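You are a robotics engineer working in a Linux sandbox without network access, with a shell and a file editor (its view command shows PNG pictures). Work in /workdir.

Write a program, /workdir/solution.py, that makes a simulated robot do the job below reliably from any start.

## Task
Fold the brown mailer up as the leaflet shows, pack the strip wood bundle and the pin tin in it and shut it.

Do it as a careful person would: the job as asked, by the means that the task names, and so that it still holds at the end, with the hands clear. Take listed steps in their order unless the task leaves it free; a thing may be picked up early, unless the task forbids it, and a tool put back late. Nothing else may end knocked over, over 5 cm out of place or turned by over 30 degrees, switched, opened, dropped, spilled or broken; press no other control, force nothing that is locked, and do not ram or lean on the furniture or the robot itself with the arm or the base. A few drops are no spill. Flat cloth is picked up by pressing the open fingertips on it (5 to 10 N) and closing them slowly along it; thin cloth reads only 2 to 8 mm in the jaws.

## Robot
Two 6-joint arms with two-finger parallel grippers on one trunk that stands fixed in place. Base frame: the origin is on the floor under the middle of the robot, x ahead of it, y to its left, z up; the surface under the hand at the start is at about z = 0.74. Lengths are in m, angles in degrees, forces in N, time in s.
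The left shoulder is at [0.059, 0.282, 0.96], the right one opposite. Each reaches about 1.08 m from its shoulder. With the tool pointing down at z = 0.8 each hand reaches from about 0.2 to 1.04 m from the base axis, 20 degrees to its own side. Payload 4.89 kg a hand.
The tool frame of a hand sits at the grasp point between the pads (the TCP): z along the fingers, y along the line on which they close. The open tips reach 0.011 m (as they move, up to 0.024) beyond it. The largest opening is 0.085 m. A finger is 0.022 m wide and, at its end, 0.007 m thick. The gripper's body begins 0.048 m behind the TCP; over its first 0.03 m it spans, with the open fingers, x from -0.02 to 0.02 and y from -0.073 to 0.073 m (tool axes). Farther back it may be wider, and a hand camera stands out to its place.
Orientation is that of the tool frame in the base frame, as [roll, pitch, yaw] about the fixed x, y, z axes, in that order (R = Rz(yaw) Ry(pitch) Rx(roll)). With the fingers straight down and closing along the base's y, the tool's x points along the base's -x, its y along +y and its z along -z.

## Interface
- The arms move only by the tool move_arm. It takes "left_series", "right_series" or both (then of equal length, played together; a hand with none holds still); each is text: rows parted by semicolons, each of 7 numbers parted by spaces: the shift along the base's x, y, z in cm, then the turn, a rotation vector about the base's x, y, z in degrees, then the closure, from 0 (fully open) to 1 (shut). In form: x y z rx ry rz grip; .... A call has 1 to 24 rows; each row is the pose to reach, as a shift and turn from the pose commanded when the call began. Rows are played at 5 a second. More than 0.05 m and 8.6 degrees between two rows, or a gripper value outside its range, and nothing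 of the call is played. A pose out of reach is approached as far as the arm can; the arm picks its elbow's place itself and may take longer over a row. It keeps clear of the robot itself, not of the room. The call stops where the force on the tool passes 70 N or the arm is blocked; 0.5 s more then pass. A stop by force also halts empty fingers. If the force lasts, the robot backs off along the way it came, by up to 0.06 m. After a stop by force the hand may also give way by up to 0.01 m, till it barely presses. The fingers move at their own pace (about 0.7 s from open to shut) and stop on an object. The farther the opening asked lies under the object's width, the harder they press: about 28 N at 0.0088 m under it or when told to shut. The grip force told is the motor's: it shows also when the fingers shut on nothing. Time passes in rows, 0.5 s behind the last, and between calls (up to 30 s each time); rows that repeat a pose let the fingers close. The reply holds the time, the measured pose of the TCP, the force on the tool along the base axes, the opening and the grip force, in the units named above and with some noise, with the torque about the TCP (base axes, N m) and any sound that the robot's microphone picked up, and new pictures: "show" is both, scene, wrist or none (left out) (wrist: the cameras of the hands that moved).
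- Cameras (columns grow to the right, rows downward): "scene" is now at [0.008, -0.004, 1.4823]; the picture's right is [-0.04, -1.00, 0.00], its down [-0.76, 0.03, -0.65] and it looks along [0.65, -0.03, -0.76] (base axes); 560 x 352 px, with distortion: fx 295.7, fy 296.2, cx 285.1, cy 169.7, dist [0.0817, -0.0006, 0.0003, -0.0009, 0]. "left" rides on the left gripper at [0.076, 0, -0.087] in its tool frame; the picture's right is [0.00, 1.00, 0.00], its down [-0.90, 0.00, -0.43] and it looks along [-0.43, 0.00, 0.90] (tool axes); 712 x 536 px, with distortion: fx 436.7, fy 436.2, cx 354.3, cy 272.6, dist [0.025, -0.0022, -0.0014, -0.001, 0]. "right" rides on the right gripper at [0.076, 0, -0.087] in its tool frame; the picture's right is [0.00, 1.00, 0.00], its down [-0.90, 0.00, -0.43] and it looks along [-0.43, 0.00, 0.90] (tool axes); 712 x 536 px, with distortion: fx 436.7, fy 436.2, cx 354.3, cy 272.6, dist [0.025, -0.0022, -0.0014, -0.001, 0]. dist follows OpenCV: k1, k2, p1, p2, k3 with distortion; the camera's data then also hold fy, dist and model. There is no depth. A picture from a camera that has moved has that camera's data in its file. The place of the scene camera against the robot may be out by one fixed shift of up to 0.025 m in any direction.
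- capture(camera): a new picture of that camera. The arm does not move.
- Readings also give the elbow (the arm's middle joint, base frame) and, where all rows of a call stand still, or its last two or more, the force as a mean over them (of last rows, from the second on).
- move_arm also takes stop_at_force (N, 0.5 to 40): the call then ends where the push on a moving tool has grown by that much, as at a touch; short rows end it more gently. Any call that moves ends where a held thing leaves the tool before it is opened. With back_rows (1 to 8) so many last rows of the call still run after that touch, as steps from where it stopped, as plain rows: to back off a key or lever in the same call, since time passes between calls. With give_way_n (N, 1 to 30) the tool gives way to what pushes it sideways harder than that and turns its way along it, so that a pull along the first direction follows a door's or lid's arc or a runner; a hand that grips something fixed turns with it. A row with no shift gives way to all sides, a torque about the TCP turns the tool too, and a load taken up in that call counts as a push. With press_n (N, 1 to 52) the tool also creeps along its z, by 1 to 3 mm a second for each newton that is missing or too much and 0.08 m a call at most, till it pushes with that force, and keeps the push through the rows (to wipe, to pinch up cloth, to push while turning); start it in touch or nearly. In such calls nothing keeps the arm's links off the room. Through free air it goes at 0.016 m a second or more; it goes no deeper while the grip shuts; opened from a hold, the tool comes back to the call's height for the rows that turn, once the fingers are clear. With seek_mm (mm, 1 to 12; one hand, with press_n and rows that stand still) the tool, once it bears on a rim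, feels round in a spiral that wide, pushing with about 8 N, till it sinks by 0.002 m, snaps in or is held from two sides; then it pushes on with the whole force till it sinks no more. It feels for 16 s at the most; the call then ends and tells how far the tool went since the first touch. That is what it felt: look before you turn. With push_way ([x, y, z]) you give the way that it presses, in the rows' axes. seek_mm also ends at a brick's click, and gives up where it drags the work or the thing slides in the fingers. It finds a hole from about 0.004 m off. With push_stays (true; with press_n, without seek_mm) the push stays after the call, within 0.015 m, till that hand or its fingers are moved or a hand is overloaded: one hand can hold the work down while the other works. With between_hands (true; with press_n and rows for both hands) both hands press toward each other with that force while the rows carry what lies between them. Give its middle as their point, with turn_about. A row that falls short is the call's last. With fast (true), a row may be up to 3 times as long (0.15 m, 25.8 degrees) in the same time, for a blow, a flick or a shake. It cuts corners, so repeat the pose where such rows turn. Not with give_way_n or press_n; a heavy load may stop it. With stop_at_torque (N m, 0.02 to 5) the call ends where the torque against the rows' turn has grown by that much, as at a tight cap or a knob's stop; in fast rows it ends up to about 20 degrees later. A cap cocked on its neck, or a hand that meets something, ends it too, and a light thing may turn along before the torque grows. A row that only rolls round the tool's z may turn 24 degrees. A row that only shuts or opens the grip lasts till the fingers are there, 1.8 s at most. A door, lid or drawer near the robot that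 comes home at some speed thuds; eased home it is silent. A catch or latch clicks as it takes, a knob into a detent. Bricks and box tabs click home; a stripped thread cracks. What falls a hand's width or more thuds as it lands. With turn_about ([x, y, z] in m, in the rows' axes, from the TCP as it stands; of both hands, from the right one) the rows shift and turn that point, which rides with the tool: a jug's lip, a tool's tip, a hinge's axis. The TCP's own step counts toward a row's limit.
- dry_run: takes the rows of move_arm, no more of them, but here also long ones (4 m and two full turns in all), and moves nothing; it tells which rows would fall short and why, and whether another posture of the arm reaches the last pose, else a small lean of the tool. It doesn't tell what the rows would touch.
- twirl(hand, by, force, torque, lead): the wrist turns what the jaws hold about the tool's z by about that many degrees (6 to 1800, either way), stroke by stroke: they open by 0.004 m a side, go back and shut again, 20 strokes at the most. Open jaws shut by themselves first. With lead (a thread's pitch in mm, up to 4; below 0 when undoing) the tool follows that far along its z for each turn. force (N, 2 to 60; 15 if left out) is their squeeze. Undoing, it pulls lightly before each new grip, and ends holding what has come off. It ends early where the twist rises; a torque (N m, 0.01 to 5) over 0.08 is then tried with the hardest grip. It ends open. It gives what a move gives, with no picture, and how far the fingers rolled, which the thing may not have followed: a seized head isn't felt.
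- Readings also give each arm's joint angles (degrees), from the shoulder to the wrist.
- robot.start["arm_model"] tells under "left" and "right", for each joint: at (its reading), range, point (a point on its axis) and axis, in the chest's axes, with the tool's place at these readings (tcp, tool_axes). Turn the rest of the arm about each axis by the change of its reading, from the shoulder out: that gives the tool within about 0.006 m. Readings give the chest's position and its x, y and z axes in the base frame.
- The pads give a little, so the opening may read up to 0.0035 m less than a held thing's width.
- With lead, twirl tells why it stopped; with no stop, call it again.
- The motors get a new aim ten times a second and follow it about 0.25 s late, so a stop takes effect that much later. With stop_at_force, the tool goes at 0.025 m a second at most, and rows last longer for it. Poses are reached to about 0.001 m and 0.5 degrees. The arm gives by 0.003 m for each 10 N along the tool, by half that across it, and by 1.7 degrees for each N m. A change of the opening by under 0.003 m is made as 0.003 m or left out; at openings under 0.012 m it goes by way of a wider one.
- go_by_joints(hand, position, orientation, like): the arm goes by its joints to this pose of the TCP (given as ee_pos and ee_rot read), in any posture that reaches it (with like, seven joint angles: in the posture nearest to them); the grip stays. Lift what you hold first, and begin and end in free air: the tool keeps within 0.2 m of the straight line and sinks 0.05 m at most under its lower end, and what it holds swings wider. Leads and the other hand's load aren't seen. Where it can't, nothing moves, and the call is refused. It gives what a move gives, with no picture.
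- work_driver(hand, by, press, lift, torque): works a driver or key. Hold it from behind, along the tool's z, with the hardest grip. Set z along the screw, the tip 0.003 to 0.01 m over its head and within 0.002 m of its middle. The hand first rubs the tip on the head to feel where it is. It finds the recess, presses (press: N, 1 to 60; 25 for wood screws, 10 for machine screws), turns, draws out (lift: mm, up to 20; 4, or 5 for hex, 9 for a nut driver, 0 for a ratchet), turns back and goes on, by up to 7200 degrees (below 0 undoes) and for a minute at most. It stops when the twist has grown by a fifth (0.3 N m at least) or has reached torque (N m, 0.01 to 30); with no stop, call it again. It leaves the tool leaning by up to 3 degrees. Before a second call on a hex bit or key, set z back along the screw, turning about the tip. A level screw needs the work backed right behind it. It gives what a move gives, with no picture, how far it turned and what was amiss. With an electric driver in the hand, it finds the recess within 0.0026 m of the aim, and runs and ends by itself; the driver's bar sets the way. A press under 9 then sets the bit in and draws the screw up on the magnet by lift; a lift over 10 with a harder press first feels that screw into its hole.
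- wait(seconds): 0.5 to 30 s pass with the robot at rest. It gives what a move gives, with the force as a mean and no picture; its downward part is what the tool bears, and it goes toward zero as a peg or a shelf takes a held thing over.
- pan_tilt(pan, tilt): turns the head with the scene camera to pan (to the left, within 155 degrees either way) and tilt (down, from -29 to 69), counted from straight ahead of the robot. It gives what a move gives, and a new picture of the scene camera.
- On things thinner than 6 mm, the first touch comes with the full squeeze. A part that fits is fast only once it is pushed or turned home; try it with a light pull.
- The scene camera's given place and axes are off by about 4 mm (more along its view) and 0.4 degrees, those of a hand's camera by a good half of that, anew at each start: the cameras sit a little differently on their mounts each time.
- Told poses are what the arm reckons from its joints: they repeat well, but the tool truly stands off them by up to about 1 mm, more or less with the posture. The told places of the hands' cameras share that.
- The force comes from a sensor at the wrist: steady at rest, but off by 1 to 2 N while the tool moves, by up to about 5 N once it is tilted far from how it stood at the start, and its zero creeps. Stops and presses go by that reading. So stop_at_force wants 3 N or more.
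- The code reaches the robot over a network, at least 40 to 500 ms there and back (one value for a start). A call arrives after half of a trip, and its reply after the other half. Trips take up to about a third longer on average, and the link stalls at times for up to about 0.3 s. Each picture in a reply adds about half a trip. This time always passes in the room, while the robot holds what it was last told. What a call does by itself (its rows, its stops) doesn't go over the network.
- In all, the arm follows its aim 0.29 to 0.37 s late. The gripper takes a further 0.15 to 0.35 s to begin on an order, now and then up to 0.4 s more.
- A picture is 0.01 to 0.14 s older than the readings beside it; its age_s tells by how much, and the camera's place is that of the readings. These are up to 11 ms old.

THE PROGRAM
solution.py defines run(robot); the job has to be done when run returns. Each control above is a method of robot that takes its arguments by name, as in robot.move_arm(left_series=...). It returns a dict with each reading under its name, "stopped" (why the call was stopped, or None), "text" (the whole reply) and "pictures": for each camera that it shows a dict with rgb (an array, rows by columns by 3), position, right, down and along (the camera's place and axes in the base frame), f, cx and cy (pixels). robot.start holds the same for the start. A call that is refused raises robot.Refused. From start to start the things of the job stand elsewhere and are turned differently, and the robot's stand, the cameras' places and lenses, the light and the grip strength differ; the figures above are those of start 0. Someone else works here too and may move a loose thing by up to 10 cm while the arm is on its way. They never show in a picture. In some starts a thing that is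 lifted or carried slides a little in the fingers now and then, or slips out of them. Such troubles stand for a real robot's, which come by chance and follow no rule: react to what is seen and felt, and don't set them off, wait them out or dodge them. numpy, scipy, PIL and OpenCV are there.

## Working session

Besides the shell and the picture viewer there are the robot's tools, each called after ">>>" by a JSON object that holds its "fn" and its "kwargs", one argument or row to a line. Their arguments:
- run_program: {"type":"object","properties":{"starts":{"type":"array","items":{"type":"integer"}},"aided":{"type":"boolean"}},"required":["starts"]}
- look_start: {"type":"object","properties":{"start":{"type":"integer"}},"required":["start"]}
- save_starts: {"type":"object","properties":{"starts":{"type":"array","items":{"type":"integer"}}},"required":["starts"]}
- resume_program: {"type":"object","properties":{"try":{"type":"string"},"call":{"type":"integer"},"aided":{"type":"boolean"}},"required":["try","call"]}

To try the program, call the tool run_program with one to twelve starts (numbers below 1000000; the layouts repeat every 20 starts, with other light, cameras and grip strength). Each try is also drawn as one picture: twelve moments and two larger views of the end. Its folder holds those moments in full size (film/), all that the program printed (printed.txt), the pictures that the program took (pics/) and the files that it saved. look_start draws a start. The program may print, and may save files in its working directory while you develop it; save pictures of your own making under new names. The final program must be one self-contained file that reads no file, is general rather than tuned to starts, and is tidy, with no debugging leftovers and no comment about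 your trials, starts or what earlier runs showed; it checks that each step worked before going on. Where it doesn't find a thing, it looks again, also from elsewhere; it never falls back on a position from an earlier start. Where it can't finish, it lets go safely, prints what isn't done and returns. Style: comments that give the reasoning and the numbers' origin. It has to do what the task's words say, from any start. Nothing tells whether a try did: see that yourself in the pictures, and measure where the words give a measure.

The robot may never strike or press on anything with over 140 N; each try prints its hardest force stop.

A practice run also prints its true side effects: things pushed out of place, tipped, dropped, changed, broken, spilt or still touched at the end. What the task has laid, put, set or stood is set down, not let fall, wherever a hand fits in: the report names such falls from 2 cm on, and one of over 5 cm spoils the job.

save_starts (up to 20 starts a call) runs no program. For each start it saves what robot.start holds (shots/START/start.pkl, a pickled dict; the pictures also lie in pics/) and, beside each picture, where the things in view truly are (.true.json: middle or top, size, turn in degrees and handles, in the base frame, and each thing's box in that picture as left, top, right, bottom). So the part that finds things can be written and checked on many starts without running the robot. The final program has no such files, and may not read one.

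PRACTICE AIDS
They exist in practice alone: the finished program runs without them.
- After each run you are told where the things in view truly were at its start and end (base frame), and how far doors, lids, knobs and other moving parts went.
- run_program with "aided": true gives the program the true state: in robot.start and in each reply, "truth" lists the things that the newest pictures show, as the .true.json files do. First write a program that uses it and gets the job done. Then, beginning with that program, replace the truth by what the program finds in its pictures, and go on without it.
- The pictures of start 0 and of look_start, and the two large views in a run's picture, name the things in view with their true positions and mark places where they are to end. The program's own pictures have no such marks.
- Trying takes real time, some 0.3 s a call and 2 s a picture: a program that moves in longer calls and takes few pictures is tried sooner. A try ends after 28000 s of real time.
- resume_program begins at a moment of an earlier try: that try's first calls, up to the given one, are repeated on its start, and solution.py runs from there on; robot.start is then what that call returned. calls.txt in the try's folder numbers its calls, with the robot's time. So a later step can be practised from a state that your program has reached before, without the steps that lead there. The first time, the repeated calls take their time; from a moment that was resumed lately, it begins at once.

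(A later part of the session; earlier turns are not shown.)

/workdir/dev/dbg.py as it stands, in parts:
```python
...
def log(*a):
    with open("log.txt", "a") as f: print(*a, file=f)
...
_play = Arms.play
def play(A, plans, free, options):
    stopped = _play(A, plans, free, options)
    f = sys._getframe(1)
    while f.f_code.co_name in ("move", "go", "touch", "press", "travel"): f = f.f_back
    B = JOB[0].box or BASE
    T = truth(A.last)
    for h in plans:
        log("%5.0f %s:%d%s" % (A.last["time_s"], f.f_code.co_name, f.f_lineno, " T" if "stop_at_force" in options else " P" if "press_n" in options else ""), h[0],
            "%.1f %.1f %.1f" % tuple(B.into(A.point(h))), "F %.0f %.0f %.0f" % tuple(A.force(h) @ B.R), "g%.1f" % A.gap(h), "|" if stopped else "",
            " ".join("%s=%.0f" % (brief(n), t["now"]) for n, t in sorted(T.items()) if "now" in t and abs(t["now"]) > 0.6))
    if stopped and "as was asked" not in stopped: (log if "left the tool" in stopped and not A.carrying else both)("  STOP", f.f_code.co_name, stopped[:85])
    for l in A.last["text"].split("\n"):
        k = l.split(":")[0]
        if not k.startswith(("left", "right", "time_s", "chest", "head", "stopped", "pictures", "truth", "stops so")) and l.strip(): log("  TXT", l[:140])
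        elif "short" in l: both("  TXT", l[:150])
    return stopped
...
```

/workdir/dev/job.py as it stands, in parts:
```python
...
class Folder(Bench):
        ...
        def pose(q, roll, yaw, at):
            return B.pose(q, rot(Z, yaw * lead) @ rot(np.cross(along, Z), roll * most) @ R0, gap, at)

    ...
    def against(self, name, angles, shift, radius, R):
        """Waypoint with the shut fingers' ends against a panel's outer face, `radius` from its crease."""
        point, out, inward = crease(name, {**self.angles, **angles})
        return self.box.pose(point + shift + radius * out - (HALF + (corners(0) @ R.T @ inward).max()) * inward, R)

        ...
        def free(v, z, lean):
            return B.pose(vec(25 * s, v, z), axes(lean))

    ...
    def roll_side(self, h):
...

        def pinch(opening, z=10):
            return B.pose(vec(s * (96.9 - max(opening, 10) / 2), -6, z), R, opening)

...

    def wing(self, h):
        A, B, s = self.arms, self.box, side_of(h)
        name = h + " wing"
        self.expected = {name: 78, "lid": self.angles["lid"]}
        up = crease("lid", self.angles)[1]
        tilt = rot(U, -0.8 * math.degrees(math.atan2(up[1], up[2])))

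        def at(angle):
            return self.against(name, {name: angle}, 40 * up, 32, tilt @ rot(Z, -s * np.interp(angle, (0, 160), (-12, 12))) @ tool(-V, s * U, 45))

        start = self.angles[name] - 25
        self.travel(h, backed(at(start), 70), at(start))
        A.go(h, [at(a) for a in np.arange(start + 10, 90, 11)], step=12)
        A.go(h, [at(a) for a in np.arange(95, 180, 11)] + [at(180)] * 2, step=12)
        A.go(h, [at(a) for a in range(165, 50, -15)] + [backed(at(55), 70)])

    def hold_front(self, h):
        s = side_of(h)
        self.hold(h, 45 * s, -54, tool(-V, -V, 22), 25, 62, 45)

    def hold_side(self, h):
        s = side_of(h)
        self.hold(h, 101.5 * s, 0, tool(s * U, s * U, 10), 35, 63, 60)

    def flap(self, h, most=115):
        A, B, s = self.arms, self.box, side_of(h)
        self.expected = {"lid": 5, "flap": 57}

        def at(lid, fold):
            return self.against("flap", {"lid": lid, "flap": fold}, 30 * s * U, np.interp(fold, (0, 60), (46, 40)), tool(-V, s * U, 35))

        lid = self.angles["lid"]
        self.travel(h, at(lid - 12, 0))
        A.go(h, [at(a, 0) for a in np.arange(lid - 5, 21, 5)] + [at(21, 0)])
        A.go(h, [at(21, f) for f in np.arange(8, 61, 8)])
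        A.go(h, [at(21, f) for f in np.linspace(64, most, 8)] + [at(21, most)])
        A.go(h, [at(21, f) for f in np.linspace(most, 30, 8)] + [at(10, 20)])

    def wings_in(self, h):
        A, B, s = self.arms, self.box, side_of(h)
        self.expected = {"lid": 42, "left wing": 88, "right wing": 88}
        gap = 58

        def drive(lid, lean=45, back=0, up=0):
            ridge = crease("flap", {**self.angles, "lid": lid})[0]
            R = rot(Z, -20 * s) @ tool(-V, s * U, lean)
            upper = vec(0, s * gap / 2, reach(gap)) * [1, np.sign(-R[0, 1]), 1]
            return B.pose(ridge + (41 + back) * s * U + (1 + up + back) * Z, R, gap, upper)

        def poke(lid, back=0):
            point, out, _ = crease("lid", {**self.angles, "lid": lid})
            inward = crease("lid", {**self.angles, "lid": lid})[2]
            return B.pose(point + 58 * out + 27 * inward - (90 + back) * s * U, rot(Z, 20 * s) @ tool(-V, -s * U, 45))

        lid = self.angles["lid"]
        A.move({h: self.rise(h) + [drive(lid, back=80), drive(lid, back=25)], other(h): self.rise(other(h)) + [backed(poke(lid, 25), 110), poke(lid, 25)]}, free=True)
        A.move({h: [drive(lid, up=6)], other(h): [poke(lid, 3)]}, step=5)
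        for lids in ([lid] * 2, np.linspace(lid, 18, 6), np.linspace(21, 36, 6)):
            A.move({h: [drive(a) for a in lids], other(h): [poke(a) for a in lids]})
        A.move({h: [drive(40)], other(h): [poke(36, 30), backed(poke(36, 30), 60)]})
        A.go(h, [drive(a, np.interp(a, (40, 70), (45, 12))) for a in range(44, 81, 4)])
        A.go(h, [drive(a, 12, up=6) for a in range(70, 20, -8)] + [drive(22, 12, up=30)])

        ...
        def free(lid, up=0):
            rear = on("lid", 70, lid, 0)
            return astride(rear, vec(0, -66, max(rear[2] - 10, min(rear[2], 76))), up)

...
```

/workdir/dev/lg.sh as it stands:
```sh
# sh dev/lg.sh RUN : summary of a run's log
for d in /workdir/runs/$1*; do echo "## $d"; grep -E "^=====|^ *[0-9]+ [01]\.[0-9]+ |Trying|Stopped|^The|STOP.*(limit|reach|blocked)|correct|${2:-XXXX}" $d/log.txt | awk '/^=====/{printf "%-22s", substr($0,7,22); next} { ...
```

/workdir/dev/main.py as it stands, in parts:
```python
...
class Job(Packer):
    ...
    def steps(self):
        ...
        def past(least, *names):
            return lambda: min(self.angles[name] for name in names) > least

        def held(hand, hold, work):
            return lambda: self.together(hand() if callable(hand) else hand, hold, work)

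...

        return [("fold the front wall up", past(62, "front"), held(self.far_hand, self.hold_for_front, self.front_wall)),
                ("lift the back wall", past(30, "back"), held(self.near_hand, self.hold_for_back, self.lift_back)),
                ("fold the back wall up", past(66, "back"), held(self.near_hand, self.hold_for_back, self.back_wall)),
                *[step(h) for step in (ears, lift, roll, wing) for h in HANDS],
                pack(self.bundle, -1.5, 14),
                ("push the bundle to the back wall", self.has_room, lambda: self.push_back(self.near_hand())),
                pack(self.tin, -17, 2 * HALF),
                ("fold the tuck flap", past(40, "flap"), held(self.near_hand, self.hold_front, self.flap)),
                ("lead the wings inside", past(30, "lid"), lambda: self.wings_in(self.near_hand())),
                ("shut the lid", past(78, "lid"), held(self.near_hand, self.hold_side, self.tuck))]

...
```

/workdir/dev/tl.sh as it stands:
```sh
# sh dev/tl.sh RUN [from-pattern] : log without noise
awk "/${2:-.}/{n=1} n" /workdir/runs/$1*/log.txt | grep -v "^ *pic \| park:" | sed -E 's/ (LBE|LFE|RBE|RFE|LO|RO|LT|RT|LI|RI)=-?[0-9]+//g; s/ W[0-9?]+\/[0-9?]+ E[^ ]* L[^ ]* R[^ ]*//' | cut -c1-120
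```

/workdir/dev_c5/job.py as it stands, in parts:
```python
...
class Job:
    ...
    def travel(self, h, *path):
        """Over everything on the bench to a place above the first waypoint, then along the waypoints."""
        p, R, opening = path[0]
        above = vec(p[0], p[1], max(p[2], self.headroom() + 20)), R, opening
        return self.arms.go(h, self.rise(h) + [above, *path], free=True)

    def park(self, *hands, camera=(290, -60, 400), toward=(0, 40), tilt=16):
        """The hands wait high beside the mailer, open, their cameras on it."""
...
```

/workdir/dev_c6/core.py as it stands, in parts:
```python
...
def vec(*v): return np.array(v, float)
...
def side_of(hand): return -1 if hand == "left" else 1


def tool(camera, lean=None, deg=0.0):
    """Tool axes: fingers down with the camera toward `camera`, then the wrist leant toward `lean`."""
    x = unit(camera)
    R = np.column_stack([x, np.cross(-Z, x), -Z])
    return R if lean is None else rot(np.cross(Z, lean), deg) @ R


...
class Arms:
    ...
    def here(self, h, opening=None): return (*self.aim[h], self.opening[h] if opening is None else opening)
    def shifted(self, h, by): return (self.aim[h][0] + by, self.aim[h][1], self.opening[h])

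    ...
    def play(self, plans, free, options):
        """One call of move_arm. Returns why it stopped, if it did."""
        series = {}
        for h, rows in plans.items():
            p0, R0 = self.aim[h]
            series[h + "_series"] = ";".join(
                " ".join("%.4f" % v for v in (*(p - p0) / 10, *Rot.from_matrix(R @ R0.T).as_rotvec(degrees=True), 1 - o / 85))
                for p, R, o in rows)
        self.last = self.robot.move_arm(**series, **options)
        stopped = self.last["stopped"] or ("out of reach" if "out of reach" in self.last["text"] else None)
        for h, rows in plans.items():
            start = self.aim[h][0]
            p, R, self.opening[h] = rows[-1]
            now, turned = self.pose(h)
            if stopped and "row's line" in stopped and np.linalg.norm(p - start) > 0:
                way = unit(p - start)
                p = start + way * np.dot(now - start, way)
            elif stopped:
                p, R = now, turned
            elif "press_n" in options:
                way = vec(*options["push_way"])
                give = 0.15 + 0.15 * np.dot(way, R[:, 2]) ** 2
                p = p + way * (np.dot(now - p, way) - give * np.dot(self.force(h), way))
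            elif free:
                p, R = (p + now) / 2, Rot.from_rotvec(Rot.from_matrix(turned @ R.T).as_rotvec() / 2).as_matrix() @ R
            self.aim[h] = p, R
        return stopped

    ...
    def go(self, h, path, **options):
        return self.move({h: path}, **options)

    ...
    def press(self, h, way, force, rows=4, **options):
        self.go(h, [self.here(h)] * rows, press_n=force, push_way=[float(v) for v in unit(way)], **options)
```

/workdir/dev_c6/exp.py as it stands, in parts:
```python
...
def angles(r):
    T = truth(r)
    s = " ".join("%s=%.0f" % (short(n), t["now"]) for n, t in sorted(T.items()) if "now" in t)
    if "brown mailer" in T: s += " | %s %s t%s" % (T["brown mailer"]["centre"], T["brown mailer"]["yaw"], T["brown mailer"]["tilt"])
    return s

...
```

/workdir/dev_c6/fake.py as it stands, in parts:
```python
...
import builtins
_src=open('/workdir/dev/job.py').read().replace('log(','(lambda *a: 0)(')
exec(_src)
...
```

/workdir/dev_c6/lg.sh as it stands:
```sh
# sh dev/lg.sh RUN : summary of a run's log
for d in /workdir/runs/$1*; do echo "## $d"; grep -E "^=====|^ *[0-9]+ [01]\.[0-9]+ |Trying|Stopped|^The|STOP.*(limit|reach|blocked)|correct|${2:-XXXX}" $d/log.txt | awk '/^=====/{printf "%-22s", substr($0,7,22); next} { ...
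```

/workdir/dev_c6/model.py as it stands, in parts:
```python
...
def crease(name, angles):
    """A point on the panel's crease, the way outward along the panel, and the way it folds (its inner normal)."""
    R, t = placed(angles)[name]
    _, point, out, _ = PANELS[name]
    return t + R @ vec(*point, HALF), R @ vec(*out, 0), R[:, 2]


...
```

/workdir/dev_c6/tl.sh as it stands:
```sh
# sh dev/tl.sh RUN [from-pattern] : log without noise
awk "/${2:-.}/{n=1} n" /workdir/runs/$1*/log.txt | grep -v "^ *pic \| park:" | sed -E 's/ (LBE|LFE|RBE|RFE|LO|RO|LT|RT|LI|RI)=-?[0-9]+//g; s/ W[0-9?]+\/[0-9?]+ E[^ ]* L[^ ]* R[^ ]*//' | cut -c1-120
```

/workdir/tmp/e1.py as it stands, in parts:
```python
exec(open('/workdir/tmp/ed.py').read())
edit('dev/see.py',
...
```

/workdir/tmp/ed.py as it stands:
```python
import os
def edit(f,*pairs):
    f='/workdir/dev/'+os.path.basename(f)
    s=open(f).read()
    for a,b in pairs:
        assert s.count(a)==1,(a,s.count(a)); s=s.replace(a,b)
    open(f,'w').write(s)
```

```bash
cd /workdir; sh dev/lg.sh 048_start22 | cut -c1-110; sh dev/tl.sh 048_start22 "fold the tuck" | head -32; sh dev/tl.sh 047 "fold the tuck" | head -14
```

```text
## /workdir/runs/048_start22
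   6 0.51 631,-117,-107 W0/0 E0/0/0/0 L0/0/0 R0/0/0 G0/0 LF0/0 
set the strip wood bun  28 0.93 631,-117,-107 W0/0 E0/0/0/0 L0/0/0 R0/0/0 G0/0 LF0/0 
set the pin tin aside   45 0.93 630,-117,-107 W0/0 E0/0/0/0 L0/0/0 R0/0/0 G0/0 LF0/0 
fold the front wall up   correct [ 2.8 -0.9  0. ]
  93 0.96 633,-118,-108 W89/0 E-39/-1/-39/0 L0/0/0 R0/0/0 G0/0 LF0/0 
set the mailer square  108 0.96 610,-119,-90 W89/0 E-38/-1/-39/0 L0/0/0 R0/0/0 G0/0 LF0/0 
lift the back wall       correct [ 0.7 -0.3 -0. ]
 155 0.93 611,-120,-90 W89/44 E-38/0/-39/0 L0/0/0 R0/0/0 G0/0 LF0/0 
fold the back wall up  194 0.94 611,-120,-90 W89/82 E-38/-39/-39/-39 L0/0/0 R0/0/0 G0/0 LF-35/0 
fold the left ears in  236 0.93 611,-120,-90 W81/80 E83/83/-39/-39 L0/0/0 R0/0/0 G0/0 LF-35/0 
fold the right ears in 278 0.93 611,-120,-90 W79/70 E83/83/84/86 L1/0/0 R0/0/0 G0/1 LF-34/0 
lift the left side wal   correct [-0.   0.5 -0. ]
 321 0.93 612,-120,-90 W79/70 E82/83/84/85 L43/8/-9 R0/0/0 G0/1 LF-34/0 
lift the right side wa   correct [0.  0.1 0. ]
 364 0.92 613,-120,-90 W79/70 E82/82/83/87 L44/9/-10 R40/1/1 G0/1 LF-34/0 
lock the left side wal 420 0.95 612,-121,-90 W90/91 E89/90/81/86 L88/90/90 R29/1/1 G0/1 LF-35/1 
lock the right side wa 469 0.97 612,-121,-90 W90/90 E90/90/88/90 L90/90/90 R89/100/90 G0/1 LF-35/1 
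fold the left wing     501 0.95 614,-121,-91 W90/90 E90/90/90/90 L90/90/90 R90/90/90 G88/1 LF-42/1 
fold the right wing    533 0.93 617,-121,-89 W90/90 E90/90/90/90 L90/90/90 R90/90/90 G86/86 LF-42/1 
pack the strip wood bu 560 0.93 617,-121,-89 W90/90 E90/90/90/90 L90/90/90 R90/90/90 G86/86 LF-42/2 
push the bundle to the 576 0.94 619,-120,-89 W90/90 E90/90/90/90 L90/90/90 R90/90/90 G86/85 LF-42/2 
pack the pin tin       601 0.94 619,-120,-89 W90/90 E90/90/90/90 L90/90/90 R90/90/90 G85/85 LF-42/2 
fold the tuck flap     633 0.94 619,-121,-89 W90/90 E90/90/90/90 L90/90/90 R90/90/90 G86/87 LF13/0 
fold the tuck flap     664 0.96 619,-121,-89 W90/90 E90/90/90/90 L90/90/90 R90/90/90 G86/88 LF15/0 
fold the tuck flap     695 0.95 619,-121,-89 W90/90 E90/90/90/90 L90/90/90 R90/90/90 G86/88 LF16/0 
fold the tuck flap     726 0.95 620,-122,-89 W90/90 E90/90/90/90 L90/90/90 R90/90/90 G85/87 LF17/-6 
Stopped: four tries weren't enough to fold the tuck flap. Not done: fold the tuck flap, lead the wings inside,
===== fold the tuck flap
  605 hold:628 l -45.2 -54.2 104.9 F -1 -1 -0 g44.8  B=89 F=91 LW=85 lid=-41
  606 hold:631 l -44.9 -54.2 69.3 F -1 -0 -0 g44.8  B=89 F=91 LW=85 lid=-41
  608 hold:632 T l -45.0 -54.0 61.7 F 0 -0 1 g45.2 | B=89 F=91 LW=85 lid=-41
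  610 hold:634 P l -44.2 -52.9 60.7 F -2 -2 24 g46.7  B=89 F=91 LW=85 lid=-41
  614 flap:876 r 29.6 177.3 135.3 F 0 -1 -1 g0.0  B=89 F=91 LW=85 lid=-41 RW=86
  618 flap:877 r 30.2 11.4 202.5 F 0 -0 -0 g0.0  B=91 flap=1 F=91 LW=85 lid=19 RW=86
  620 flap:878 r 30.0 -21.4 171.9 F 1 0 1 g0.0  B=91 flap=2 F=91 LW=87 lid=36 RW=87
  623 flap:879 r 29.9 -20.3 134.5 F 0 -1 1 g0.0  B=91 flap=2 F=91 LW=88 lid=49 RW=88
  626 flap:880 r 29.5 23.9 203.6 F 0 -1 -1 g0.0  B=91 flap=2 F=91 LW=88 lid=43 RW=88
  STOP park stopped in row 3 (left hand): the held thing left the tool; the commanded pose is now
 633 0.94 619,-121,-89 G86/87 LF13/0 
     true 619,-121,-89 G87/86 LF12/1 str [-1. 30. 12.] pin [ -0. -16.  12.]
===== fold the tuck flap
  639 hold:628 l -45.1 -54.0 104.7 F -0 -0 -1 g44.8  B=91 flap=1 F=91 LW=86 lid=12 RW=86
  640 hold:631 l -44.9 -54.0 69.7 F -0 -0 -1 g44.8  B=91 flap=1 F=91 LW=86 lid=12 RW=86
  642 hold:632 T l -45.2 -53.9 61.7 F -1 -1 0 g44.8 | B=91 flap=1 F=91 LW=86 lid=12 RW=86
  644 hold:634 P l -44.2 -53.0 60.7 F -3 -2 23 g46.7  B=91 flap=1 F=91 LW=86 lid=12 RW=86
  648 flap:876 r 29.3 61.8 207.1 F 0 -1 -0 g0.0  B=91 flap=1 F=91 LW=86 lid=12 RW=86
  649 flap:877 r 29.8 12.0 202.4 F 0 0 -1 g0.0  B=91 flap=1 F=91 LW=86 lid=19 RW=86
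  652 flap:878 r 29.9 -21.3 171.9 F 1 -0 1 g0.0  B=91 flap=1 F=91 LW=87 lid=37 RW=87
  654 flap:879 r 30.0 -20.2 134.2 F 0 -1 1 g0.0  B=91 flap=2 F=91 LW=88 lid=49 RW=88
  657 flap:880 r 29.6 22.6 203.8 F 1 -2 -1 g0.0  B=91 flap=2 F=91 LW=88 lid=43 RW=88
  STOP park stopped in row 3 (left hand): the held thing left the tool; the commanded pose is now
 664 0.96 619,-121,-89 G86/88 LF15/0 
     true 619,-121,-89 G87/86 LF14/1 str [ 0. 31. 12.] pin [ -0. -15.  12.]
===== fold the tuck flap
  670 hold:628 l -45.0 -53.7 104.4 F -0 -0 -1 g44.8  B=91 flap=1 F=91 LW=86 lid=14 RW=86
  671 hold:631 l -44.5 -53.5 69.0 F -1 -0 -1 g44.8  B=91 flap=1 F=91 LW=86 lid=14 RW=86
  673 hold:632 T l -44.7 -53.8 61.9 F -1 -0 0 g44.8 | B=91 flap=1 F=91 LW=86 lid=14 RW=86
  675 hold:634 P l -44.6 -53.0 60.7 F -2 -2 23 g46.7  B=91 flap=1 F=91 LW=86 lid=14 RW=86
  679 flap:876 r 29.6 56.4 207.4 F 1 -1 -0 g0.0  B=91 flap=1 F=91 LW=86 lid=14 RW=86
===== fold the tuck flap
  564 hold:610 l -45.0 -53.7 104.9 F -1 0 -0 g45.1  B=90 F=91 LW=82 lid=-41
  565 hold:613 l -44.2 -54.1 69.2 F 0 -0 -0 g45.1  B=90 F=91 LW=82 lid=-41
  567 hold:614 T l -44.5 -54.5 62.5 F -1 1 0 g45.1 | B=90 F=91 LW=82 lid=-41
  570 hold:616 P l -44.3 -53.9 60.6 F -2 -5 23 g46.9  B=90 F=91 LW=82 lid=-41
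  573 flap:857 r 29.5 176.9 136.2 F -1 -0 1 g0.0  B=90 F=91 LW=82 lid=-41 RW=83
  577 flap:858 r 29.8 11.3 202.1 F 1 -0 1 g0.0  B=91 flap=1 F=91 LW=82 lid=19 RW=83
  579 flap:859 r 30.3 -21.6 173.7 F -0 1 7 g0.0  B=91 flap=27 F=91 LW=84 lid=29 RW=84
  581 flap:860 r 30.3 -22.1 137.4 F -0 -7 10 g0.0  B=85 flap=97 F=91 LW=86 lid=39 RW=87
  584 flap:861 r 30.5 23.0 204.9 F 0 -1 1 g0.0  B=90 flap=49 F=91 LW=84 lid=6 RW=83
  STOP park stopped in row 3 (left hand): the held thing left the tool; the commanded pose is now
 592 0.97 594,-64,-89 G84/85 LF6/49 
     true 593,-64,-88 G84/83 LF6/49 str [-1. 29. 12.] pin [ -0. -17.  12.]
===== lead the wings inside
```

```bash
cd /workdir && sh dev/lg.sh 048_start20 "true" | cut -c1-110
```

```text
## /workdir/runs/048_start20
   6 0.48 615,1,-133 W0/0 E0/0/0/0 L0/0/0 R0/0/0 G0/0 LF0/0 
     true 615,1,-133 W0/0 E0/?/?/0 L0/0/0 R0/0/0 G?/0 LF0/0 str [-253. -106.    9.] pin [234. 273.   9.]
set the strip wood bun  25 0.94 614,1,-133 W0/0 E0/0/0/0 L0/0/0 R0/0/0 G0/0 LF0/0 
     true 615,1,-133 W0/0 E0/?/?/0 L0/0/0 R0/0/0 G?/0 LF0/? str [-333. -181.    9.] pin [234. 274.   9.]
fold the front wall up   correct [ 0.5 -0.4  0. ]
  72 0.95 616,1,-134 W91/0 E-41/0/-41/0 L0/0/0 R0/0/0 G0/0 LF0/0 
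     true 616,1,-134 W91/0 E-40/?/-41/0 L0/0/? R0/0/0 G?/0 LF0/? str [-330. -187.    9.] pin [231. 275.   9.]
set the mailer square   86 0.97 609,0,-90 W89/0 E-40/0/-40/0 L0/0/0 R0/0/0 G0/0 LF0/0 
     true 610,1,-90 W90/? E-40/0/-41/0 L0/0/0 R0/0/0 G0/? LF?/? str [-367.  101.    9.] pin [357.  44.   9.]
lift the back wall       correct [ 1.4  0.5 -0. ]
 129 0.93 610,1,-90 W89/43 E-39/0/-40/0 L1/0/0 R0/0/0 G0/0 LF0/0 
     true 610,1,-90 W?/? E-40/0/-41/0 L0/0/0 R0/0/0 G1/0 LF?/? str [-366.  101.    9.] pin [358.  42.   9.]
fold the back wall up  165 0.94 611,1,-90 W89/81 E-39/-41/-40/-39 L1/0/0 R0/0/0 G1/-1 LF-34/0 
     true 610,1,-90 W?/? E-40/-38/-41/-38 L?/0/0 R?/0/0 G1/0 LF-35/0 str [-366.  101.    9.] pin [358.  42.   
fold the left ears in  204 0.93 611,1,-90 W82/80 E83/83/-40/-39 L1/0/0 R0/0/0 G1/-1 LF-34/0 
     true 610,1,-90 W?/? E82/85/-41/-38 L?/0/0 R?/0/0 G1/0 LF-35/0 str [-366.  101.    9.] pin [358.  41.   9.
fold the right ears in 244 0.91 611,1,-90 W79/69 E83/83/84/85 L0/0/0 R0/0/0 G1/0 LF-33/0 
     true 611,1,-90 W?/? E82/85/84/83 L0/0/0 R0/0/0 G1/0 LF?/? str [-366.  100.    9.] pin [358.  42.   9.]
lift the left side wal   correct [-0.  -0.3  0. ]
 286 0.89 612,0,-90 W79/70 E82/82/84/85 L40/3/-1 R0/0/0 G1/0 LF-34/0 
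     true 611,1,-90 W?/? E82/85/84/83 L40/1/1 R0/0/0 G1/0 LF?/? str [-367.   99.    9.] pin [357.  42.   9.]
lift the right side wa   correct [0.  0.2 0. ]
 328 0.89 612,1,-90 W79/70 E81/82/83/87 L40/3/-1 R40/1/1 G2/0 LF-34/0 
     true 612,1,-90 W?/? E82/85/84/83 L40/1/1 R40/1/1 G1/0 LF?/? str [-367.   99.    9.] pin [358.  40.   9.]
lock the left side wal 392 0.89 622,39,-89 W114/75 E90/90/83/87 L47/17/86 R0/1/1 G2/-1 LF-38/0 (6 fits, 8s)
     true 622,39,-90 W?/? E86/85/84/83 L49/34/72 R1/1/1 G1/-2 LF-39/0 str [-327.   93.    9.] pin [396.  26.  
set the strip wood bun 413 0.90 622,39,-90 W116/75 E90/89/83/87 L47/16/85 R0/1/1 G2/-1 LF-38/0 
     true 622,39,-90 W?/? E86/85/84/83 L49/34/72 R1/1/1 G1/-2 LF?/? str [-365.   93.    9.] pin [396.  26.   9
lock the left side wal 464 0.90 611,37,-87 W87/73 E10/86/81/81 L42/-5/90 R1/1/1 G2/-1 LF-39/0 
     true 610,37,-87 W?/? E82/82/67/65 L40/31/55 R1/1/1 G1/-2 LF?/? str [-362.  119.    9.] pin [396.  21.   9
lock the left side wal 516 0.90 620,34,-94 W77/74 E88/15/81/74 L32/-6/89 R2/1/1 G2/-2 LF-39/0 
     true 619,35,-94 W?/? E67/67/65/65 L30/31/55 R2/1/1 G0/-2 LF?/? str [-376.   69.    9.] pin [388.  56.   9
lock the left side wal 573 0.88 616,-10,-96 W79/71 E88/85/80/70 L24/-14/85 R1/1/1 G2/-2 LF-38/1 (6 fits, 8s)
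     true 616,-10,-96 W79/? E69/85/70/65 L23/19/55 R2/1/1 G0/-2 LF-39/0 str [-423.   49.    9.] pin [341.  74.
Stopped: four tries weren't enough to lock the left side wall. Not done: lock the left side wall, lock the rig
```

```bash
cd /workdir && awk '/lock the left/{n++} n==1' runs/048_start20/log.txt | grep -v " pic " | cut -c1-170 | head -22; echo;  awk '/lock the left/{n++} n==1' runs/048_start22/log.txt | grep -v " pic " | cut -c1-170 | head -18
```

```text
===== lock the left side wall
  333 hold_ears:786 r 95.8 1.2 99.5 F 0 0 0 g53.1  B=70 F=79 LBE=85 LFE=82 lid=-35 RBE=83 RFE=84 RI=1 RO=40 RT=1
  334 hold_ears:789 r 96.1 -0.0 67.6 F 1 0 -0 g53.1  B=70 F=79 LBE=85 LFE=82 lid=-35 RBE=83 RFE=84 RI=1 RO=40 RT=1
  336 hold_ears:790 T r 96.0 -0.3 59.9 F 0 0 1 g53.1 | B=71 F=79 LBE=85 LFE=82 lid=-35 RBE=83 RFE=84 RI=1 RO=40 RT=1
  338 hold_ears:791 r 96.0 0.2 55.9 F 0 -0 4 g34.0  B=79 F=79 LBE=85 LFE=82 lid=-35 RBE=83 RFE=84 RI=1 RO=40 RT=1
  346 hold_ears:792 r 96.1 0.4 50.7 F 1 -0 5 g14.9  B=85 F=84 LBE=85 LFE=82 lid=-35 RBE=83 RFE=84 RI=1 RO=40 RT=1
  348 hold_ears:793 P r 95.5 0.8 47.6 F 0 0 5 g14.9  B=89 F=88 LBE=85 LFE=82 lid=-35 RBE=83 RFE=84 RI=1 RO=38 RT=1
  352 roll_side:828 l -248.6 -6.2 63.5 F 0 1 -0 g64.4  B=90 F=89 LI=1 LO=37 LT=1 lid=-35 RBE=84 RFE=85 RI=1 RO=33 RT=1
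  358 roll_side:829 l -103.6 -6.1 105.2 F -2 0 1 g64.0  LBE=90 LFE=90 LI=13 LO=90 LT=26 LW=1 RBE=86 RFE=87 RI=1 RO=32 RT=1
  360 roll_side:830 l -79.5 -5.8 67.2 F -1 1 2 g64.7  LBE=90 LFE=90 LI=20 LO=90 LT=67 LW=1 RBE=86 RFE=86 RI=1 RO=32 RT=1
  362 roll_side:831 l -74.3 -6.2 29.7 F 1 1 1 g47.5  F=91 LBE=89 LFE=89 LI=62 LO=89 LT=71 RBE=86 RFE=86 RI=1 RO=32 RT=1
  365 roll_side:832 l -81.3 -5.8 13.0 F 1 1 1 g32.7  F=91 LBE=89 LFE=89 LI=83 LO=88 LT=74 RBE=86 RFE=86 RI=1 RO=32 RT=1
  366 roll_side:837 l -89.7 -6.6 9.5 F 3 1 0 g11.6 | F=91 LBE=90 LFE=90 LI=109 LO=90 LT=69 RBE=86 RFE=86 RI=1 RO=32 RT=1
  STOP roll_side stopped in row 6 (left hand): the held thing left the tool; the commanded pose is now
  367 roll_side:837 l -89.9 -6.6 9.5 F 3 1 -0 g11.6  F=91 LBE=90 LFE=90 LI=109 LO=90 LT=69 RBE=86 RFE=86 RI=1 RO=32 RT=1
  369 roll_side:838 l -91.2 -5.8 9.7 F 4 0 -0 g9.2  F=91 LBE=90 LFE=90 LI=111 LO=90 LT=69 RBE=86 RFE=86 RI=1 RO=32 RT=1
  371 roll_side:839 P l -91.2 -5.6 9.5 F -2 -12 48 g9.2  F=91 LBE=90 LFE=90 LI=110 LO=90 LT=70 RBE=86 RFE=86 RI=1 RO=32 RT=1
  375 roll_side:840 l -87.5 -6.2 62.1 F -3 -1 0 g18.8  F=91 LBE=90 LFE=90 LI=113 LO=90 LT=67 RBE=88 RFE=88 RI=1 RO=29 RT=1
  377 roll_side:841 T l -87.6 -5.7 50.9 F -3 -1 0 g15.5  F=91 LBE=90 LFE=90 LI=110 LO=90 LT=70 RBE=91 RFE=91 RI=1 RO=29 RT=1
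  379 roll_side:842 P l -85.7 -5.8 23.4 F -1 -1 -0 g9.6  F=91 LBE=90 LFE=90 LI=109 LO=90 LT=71 RBE=96 RFE=96 RI=1 RO=29 RT=1
  383 park:510 l -194.7 -28.0 328.3 F 1 2 -0 g85.1  B=76 F=90 LBE=85 LFE=86 lid=-40 RBE=83 RFE=84 RI=1 RO=1 RW=-2
  TXT heard: thud

===== lock the left side wall
  370 hold_ears:786 r 96.1 0.6 99.5 F -0 -1 -0 g53.2  B=70 F=79 LBE=86 LFE=82 lid=-35 RBE=83 RFE=88 RI=1 RO=40 RT=1 RW=1
  371 hold_ears:789 r 95.8 -0.6 67.5 F -0 -1 0 g53.2  B=70 F=79 LBE=86 LFE=82 lid=-35 RBE=83 RFE=88 RI=1 RO=40 RT=1 RW=1
  373 hold_ears:790 T r 95.8 -0.3 59.9 F -0 -0 1 g53.2 | B=71 F=79 LBE=86 LFE=82 lid=-35 RBE=83 RFE=88 RI=1 RO=40 RT=1 RW=1
  376 hold_ears:791 r 95.8 0.3 55.7 F 0 -1 2 g34.0  B=78 F=79 LBE=86 LFE=82 lid=-35 RBE=83 RFE=88 RI=1 RO=40 RT=1 RW=1
  383 hold_ears:792 r 96.1 0.1 50.0 F 0 -1 3 g13.6  B=86 F=85 LBE=86 LFE=82 lid=-35 RBE=83 RFE=88 RI=1 RO=40 RT=1 RW=1
  385 hold_ears:793 P r 96.7 0.7 48.0 F 1 -0 6 g14.4  B=88 F=88 LBE=86 LFE=82 lid=-35 RBE=82 RFE=87 RI=1 RO=36 RT=1 RW=1
  389 roll_side:828 l -245.7 -5.9 66.0 F 0 0 0 g64.3  B=90 F=89 LI=1 LO=40 LT=1 lid=-35 RBE=82 RFE=88 RI=1 RO=30 RT=1 RW=1
  394 roll_side:829 l -104.1 -5.9 105.0 F -2 1 1 g64.0  LBE=90 LFE=90 LI=13 LO=90 LT=25 RBE=84 RFE=89 RI=1 RO=30 RT=1 RW=1
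  396 roll_side:830 l -78.9 -5.8 67.1 F -1 0 2 g64.3  LBE=90 LFE=90 LI=11 LO=90 LT=76 RBE=84 RFE=89 RI=1 RO=30 RT=1 RW=1
  399 roll_side:831 l -74.0 -6.0 29.5 F 0 -0 2 g48.0  F=91 LBE=90 LFE=90 LI=31 LO=90 LT=99 RBE=84 RFE=89 RI=1 RO=28 RT=1 RW=1
  400 roll_side:832 l -80.6 -6.3 13.2 F 1 -0 2 g31.6  F=91 LBE=90 LFE=90 LI=57 LO=90 LT=99 RBE=85 RFE=89 RI=1 RO=28 RT=1 RW=1
  402 roll_side:837 l -88.8 -5.9 11.6 F 4 -2 8 g16.4  F=91 LBE=89 LFE=89 LI=99 LO=89 LT=74 RBE=84 RFE=88 RI=1 RO=27 RT=1 RW=1
  404 roll_side:838 l -90.9 -5.9 11.7 F 3 1 7 g9.2  F=91 LBE=90 LFE=90 LI=111 LO=90 LT=69 RBE=84 RFE=88 RI=1 RO=27 RT=1 RW=1
  407 roll_side:839 P l -91.2 -4.7 2.7 F -6 -10 48 g9.2  F=91 LBE=90 LFE=90 LI=105 LO=90 LT=75 RBE=85 RFE=88 RI=1 RO=28 RT=1 RW=1
  410 roll_side:840 l -84.8 -6.3 64.5 F -0 0 4 g0.0  LBE=90 LFE=90 LI=98 LO=90 LT=82 RBE=85 RFE=88 RI=1 RO=28 RT=1 RW=1
  TXT heard: click
  411 roll_side:841 T l -84.7 -6.5 64.4 F 0 1 2 g0.0 | LBE=90 LFE=90 LI=95 LO=90 LT=84 RBE=85 RFE=88 RI=1 RO=28 RT=1 RW=1
```

```bash
cd /workdir && for r in 043_start14 043_start18 048_start14 048_start21 048_start22; do echo $r; grep -A1 -E "roll_side:[0-9]+ P" runs/$r/log.txt | grep -vE "park|^--" | sed -E 's/ (LBE|LFE|RBE|RFE|LO|RO|F|B|lid|LW|RW)=-?[0-9]+//g' | cut -c1-110; grep -c click runs/$r/log.txt; done; sed -n 1,82p dev/chk.py
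```

```text
043_start14
  383 roll_side:818 P l -91.3 -4.9 3.2 F -5 -7 42 g9.2  LI=103 LT=78 RI=1 RT=1
  386 roll_side:819 l -85.6 -6.8 66.3 F 1 1 0 g0.0  LI=102 LT=77 RI=1 RT=1
  389 roll_side:821 P l -84.6 -6.1 63.4 F -1 -2 12 g0.0  LI=95 LT=84 RI=1 RT=1
  TXT heard: click
  431 roll_side:818 P r 92.3 -5.2 2.3 F 5 -6 46 g9.2  LI=95 LT=84 RI=94 RT=86
  TXT heard: click
  437 roll_side:821 P r 85.1 -6.3 60.9 F 1 -5 12 g0.0  LI=95 LT=84 RI=84 RT=95
2
043_start18
  380 roll_side:818 P l -91.1 -4.8 5.4 F -5 -9 49 g9.2  LI=97 LT=83 RI=1 RT=1
  TXT heard: click
  386 roll_side:821 P l -84.5 -6.1 63.2 F -0 -2 10 g0.0  LI=86 LT=93 RI=1 RT=1
  427 roll_side:818 P r 92.7 -5.5 10.1 F 6 -12 47 g9.2  LI=86 LT=93 RI=97 RT=83
  430 roll_side:819 r 84.8 -6.2 65.6 F 1 0 1 g0.0  LI=86 LT=93 RI=96 RT=84
  433 roll_side:821 P r 84.0 -5.7 61.4 F -2 0 10 g0.0  LI=86 LT=93 RI=90 RT=89
2
048_start14
  377 roll_side:839 P l -91.0 -4.3 3.0 F -5 -7 44 g9.2  LI=99 LT=81 RI=1 RT=1
  TXT heard: click
  383 roll_side:842 P l -85.0 -6.2 63.6 F 1 -2 11 g0.0  LI=96 LT=84 RI=1 RT=1
  424 roll_side:839 P r 92.3 -4.3 2.1 F 5 -7 46 g9.2  LI=96 LT=84 RI=96 RT=85
  TXT heard: click
  431 roll_side:842 P r 84.8 -5.8 60.6 F 0 -1 10 g0.0  LI=96 LT=84 RI=85 RT=95
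2
048_start21
  381 roll_side:839 P l -91.4 -4.9 4.3 F -6 -7 42 g9.2  LI=108 LT=72 RI=1 RT=1
  384 roll_side:840 l -85.5 -6.4 65.9 F 0 0 0 g0.0  LI=103 LT=76 RI=1 RT=1
  387 roll_side:842 P l -85.0 -6.5 63.7 F -2 -2 11 g0.0  LI=97 LT=82 RI=1 RT=1
  TXT heard: click
  431 roll_side:839 P r 93.0 -4.6 3.2 F 9 -7 47 g9.2  LI=97 LT=82 RI=98 RT=83
  TXT heard: click
  438 roll_side:842 P r 83.9 -5.9 60.4 F 0 -1 10 g0.0  LI=97 LT=82 RI=85 RT=95
2
048_start22
  407 roll_side:839 P l -91.2 -4.7 2.7 F -6 -10 48 g9.2  LI=105 LT=75 RI=1 RT=1
  410 roll_side:840 l -84.8 -6.3 64.5 F -0 0 4 g0.0  LI=98 LT=82 RI=1 RT=1
  413 roll_side:842 P l -84.3 -6.4 61.9 F 1 -2 12 g0.0  LI=85 LT=94 RI=1 RT=1
  454 roll_side:839 P r 92.8 -4.1 3.5 F 7 -9 44 g9.2  LI=85 LT=95 RI=93 RT=88
  TXT heard: click
  461 roll_side:842 P r 84.2 -5.7 60.0 F -2 -3 11 g0.0  LI=85 LT=95 RI=84 RT=95
2
# offline clearance + kinematics
import pickle, json, sys
exec(open('/workdir/dev/core.py').read()); exec(open('/workdir/dev/model.py').read())
def grip_boxes(o):
    zt=reach(o); g=o/2; Bx=[]
    def box(n,x,y,z): Bx.append((n,np.eye(3),vec(np.mean(x),np.mean(y),np.mean(z)),vec(np.ptp(x),np.ptp(y),np.ptp(z))/2))
    for s in (-1,1):
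        box('tip',(-11,11),(s*g,s*(g+6.5)),(zt-5,zt)); box('fing',(-11,11),(s*g,s*(g+12.5)),(zt-39,zt-5))
        a=vec(0,s*(g+12.5),zt-39); b=vec(0,s*(62+11*o/85),-65); d=unit(b-a); n=np.cross(X,d); n*=-np.sign(n[1]*s)
        Bx.append(('link',np.column_stack([X,n,d]),(a+b)/2+7*n,vec(16,7,np.linalg.norm(b-a)/2)))
    box('knuckle',(-16,16),(-62-8*o/85,62+8*o/85),(-85,-65)); box('palm',(-20,20),(-37,37),(-100,-48)); box('base',(-35,35),(-35,35),(-260,-100))
    box('box',(-56,-34),(-22,22),(-122,-82)); box('cam',(63,98),(-18,18),(-116,-83)); box('brk',(30,70),(-15,15),(-125,-105))
    return Bx
def sdf(P,pose):
    p,R,o=pose; Q=(P-p)@R; out={}
    for n,S,c,h in grip_boxes(o):
        d=np.abs((Q-c)@S)-h; v=np.linalg.norm(np.maximum(d,0),axis=1)+np.minimum(d.max(1),0)
        out[n]=np.minimum(out.get(n,1e9),v)
    return out
def grip_pts(pose):
    p,R,o=pose; P=[]
    for n,S,c,h in grip_boxes(o):
        g=np.stack(np.meshgrid(*[np.linspace(-x,x,max(2,int(x/3))) for x in h]),-1).reshape(-1,3); P.append(g@S.T+c)
    return np.concatenate(P)@R.T+p
FLAT={}
for n,(_,_,_,ol) in PANELS.items():
    ol=np.array(ol,np.float32); lo,hi=ol.min(0),ol.max(0)
    g=[(a,b) for a in np.arange(lo[0],hi[0],3) for b in np.arange(lo[1],hi[1],3) if cv2.pointPolygonTest(ol,(float(a),float(b)),False)>=0]
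    for a,b in zip(ol,np.roll(ol,-1,0)): g+=list(np.linspace(a,b,int(np.linalg.norm(b-a)/1.5)+2))
    FLAT[n]=np.c_[np.array(g),np.full(len(g),HALF)]
def clear(pose,angles,oth=None,lim=8):
    res=[]
    for n,(R,t) in placed(angles).items():
        d={k:v.min()-HALF for k,v in sdf(FLAT[n]@R.T+t,pose).items()}
        ks=[k for k in d if d[k]<lim]
        if ks: res.append(n+':'+','.join('%s%.0f'%(k,d[k]) for k in ks))
    G=grip_pts(pose)
    if G[:,2].min()<lim: res.append('floor%.0f'%G[:,2].min())
    if oth is not None:
        d={k:v.min() for k,v in sdf(G,oth).items()}; k=min(d,key=d.get); res.append('other %s%.0f'%(k,d[k]))
    return ' | '.join(res)
AM=pickle.load(open('/workdir/shots/0/start.pkl','rb'))['arm_model']
def fk(h,q):
    m=AM[h]; R=np.eye(3); t=np.zeros(3); pts=[]; axs=[]
    for i in range(7):
        p=1000*vec(*m['point'][i])+[0,0,960]; a=vec(*m['axis'][i]); pts.append(R@p+t); axs.append(R@a)
        if i==2: continue
        S=rot(a,q[i]-m['at'][i]); t=t+R@(p-S@p); R=R@S
    return R@(1000*vec(*m['tcp'])+[0,0,960])+t, R@np.array(m['tool_axes']).T, np.array(pts), np.array(axs)
def ik(h,p,R,q=None):
    q=vec(*AM[h]['at']) if q is None else q.copy()
    for it in range(200):
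        c,S,pts,axs=fk(h,q); e=np.r_[(p-c)/300,Rot.from_matrix(R@S.T).as_rotvec()]
        if np.abs(e).max()<1e-4: break
        if np.linalg.norm(e)>.2: e*=.2/np.linalg.norm(e)
        J=np.r_[np.cross(axs,c-pts).T/300,axs.T]
        q+=np.degrees(J.T@np.linalg.solve(J@J.T+1e-4*np.eye(6),e))
    return q,np.abs(e).max()<1e-3
def layouts():
    for i in range(20):
        m=[t for t in json.load(open(f'/workdir/shots/{i}/pics/000_scene.true.json'))['things'] if t['name']=='brown mailer'][0]
        yield i,Frame([1000*m['centre'][0],1000*m['centre'][1],740],m['yaw'])
def caps(h,q):
    c,S,P,A=fk(h,q); a1=A[1]
    e2=P[3]+a1*np.dot(P[4]-P[3],a1); 
    return [(P[3],P[4],45),(P[4],P[5],50),(P[5],P[6],50),(P[5],P[5]+unit(P[5]-P[6])*40,45),(P[6]-S[:,2]*30,c-S[:,2]*110,42)]
def capd(Ca,Cb):
    t=np.linspace(0,1,15)[:,None]
    return min(np.linalg.norm((a+(b-a)*t)[:,None]-(c+(d-c)*t)[None],axis=2).min()-r-s for a,b,r in Ca for c,d,s in Cb)
def kin(tag,poses):
    """poses: hand -> pose in the box frame"""
    Q={h:[] for h in poses}; D=[]; low=[]; bad=[]
    for i,B in layouts():
        C={}
        for h,(p,R,o) in poses.items():
            q,ok=ik(h,B.out(p),B.R@R); Q[h].append(q); C[h]=caps(h,q)
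            rg=np.array(AM[h]['range'])
            if not ok or ((q<rg[:,0]+5)|(q>rg[:,1]-5))[[0,1,3,4,5,6]].any() or abs(sin(q[5]))<.2: bad.append((i,h[0],q.round().astype(int).tolist()))
            low.append((min(min(a[2],b[2])-r for a,b,r in C[h][:4])-740,i))
        if len(C)==2: D.append((capd(C['left'],C['right']),i))
    print(tag,' '.join('%s j4 %.0f..%.0f j5 %.0f..%.0f j6 %.0f..%.0f j7 %.0f..%.0f'%(h[0],*np.c_[np.min(q,0),np.max(q,0)][3:].ravel()) for h,q in Q.items()),'low %.0f@%d'%min(low),'arms %.0f@%d'%min(D) if D else '',bad[:3],len(bad))
O=Frame([0,0,0],0)
```

```bash
cd /workdir
cat > tmp/e2.py <<'P'
exec(open('/workdir/tmp/ed.py').read())
edit('core.py',
('''                p, R = (p + now) / 2, Rot''','''                p = now if np.linalg.norm(p - now) > 2 else (p + now) / 2
                R = Rot'''))
s=open('/workdir/dev/job.py').read()
a=s.index('        def pinch(opening, z=10):'); b=s.index('    def wing(self, h):')
s=s[:a]+'''        def pinch(opening, v=-6, z=10, lean=0):
            return B.pose(vec(s * (96.9 - opening / 2), v, z), tool(-V, -V, lean), opening)

        A.go(h, [pinch(o) for o in (27, 23.5, 20, 16.5, 13, 13)])
        A.go(h, [pinch(13, 8, 12, 18), pinch(13, 24, 26, 40)], step=8, turn=5)
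        A.go(h, [pinch(9.5, 24, 26, 40)] * 2)
        A.press(h, -Z, 38, 8)
        A.go(h, [A.here(h, 26)] * 2)
        A.go(h, [A.shifted(h, 90 * Z)], step=20, free=True)

'''+s[b:]
a=s.index('    def flap(self, h, most=115):'); b=s.index('    def wings_in(self, h):')
s=s[:a]+'''    def crease_flap(self, h):
        A, B, s = self.arms, self.box, side_of(h)

        def at(lid, fold, opening=0, depth=20):
            point, out, _ = crease("flap", {**self.angles, "lid": lid, "flap": fold})
            R = tool(s * U, -V, max(lid + fold, 0))
            return B.pose(point + 55 * out + depth * R[:, 2] + 10 * s * U, R, opening)

        lid, fold = self.angles["lid"], self.angles["flap"]
        upright = max(lid + 8, -fold)
        self.travel(h, at(lid, fold, 60, -15), at(lid, fold, 60))
        A.go(h, [at(a, fold, 30) for a in np.linspace(lid + 8, upright, 6)], free=True)
        A.go(h, [at(upright, fold)] * 2)
        A.go(h, [at(*pair) for pair in np.linspace((upright, fold), (-62, 118), 18)] + [at(-62, 118)])
        A.go(h, [at(*pair) for pair in np.linspace((-62, 118), (-38, 64), 8)] + [at(-38, 64, 30)] * 2)
        A.go(h, [at(-38, 64, 30, -20)], free=True)
        return -38

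    def flap(self, h):
        A, s = self.arms, side_of(h)
        self.expected = {"lid": 5, "flap": 64}

        def at(lid):
            return self.against("lid", {"lid": lid}, 30 * s * U, 86, tool(-V, s * U, 35))

        lid = self.crease_flap(h) if self.angles["flap"] < 45 else self.angles["lid"]
        self.travel(h, at(lid - 22))
        A.go(h, [at(a) for a in np.arange(lid - 12, 21, 6)] + [at(21), at(21), at(10), at(-5)])

'''+s[b:]
open('/workdir/dev/job.py','w').write(s)
edit('main.py',('("fold the tuck flap", past(40, "flap"), held(self.near_hand, self.hold_front, self.flap))','("fold the tuck flap", lambda: self.angles["flap"] > 45 and self.angles["lid"] > -15, held(self.near_hand, self.hold_side, self.flap))'))
s=open('/workdir/dev/job.py').read()
a=s.index('    def hold_front(self, h):'); b=s.index('    def hold_side(self, h):')
open('/workdir/dev/job.py','w').write(s[:a]+s[b:])
edit('dbg.py',('''    stopped = _play(A, plans, free, options)
''','''    stopped = _play(A, plans, free, options)
    for h in plans:
        d = A.pose(h)[0] - plans[h][-1][0]
        if free and not stopped and np.linalg.norm(d) > 2: log("   resync", h, d.round(1))
'''))
P
python3 tmp/e2.py && grep -n "Rot.from_rotvec(Rot" dev/core.py && UNTIL="fold the left wing" sh dev/mk.sh 048_start20 328 048_start22 364
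```

```text
115:                R = Rot.from_rotvec(Rot.from_matrix(turned @ R.T).as_rotvec() / 2).as_matrix() @ Rruns/048_start20 resume at call [['164', '328.4', 's', 'move_arm'], ['165', '328.5', 's', 'capture']]
runs/048_start22 resume at call [['177', '364.5', 's', 'move_arm']]
```

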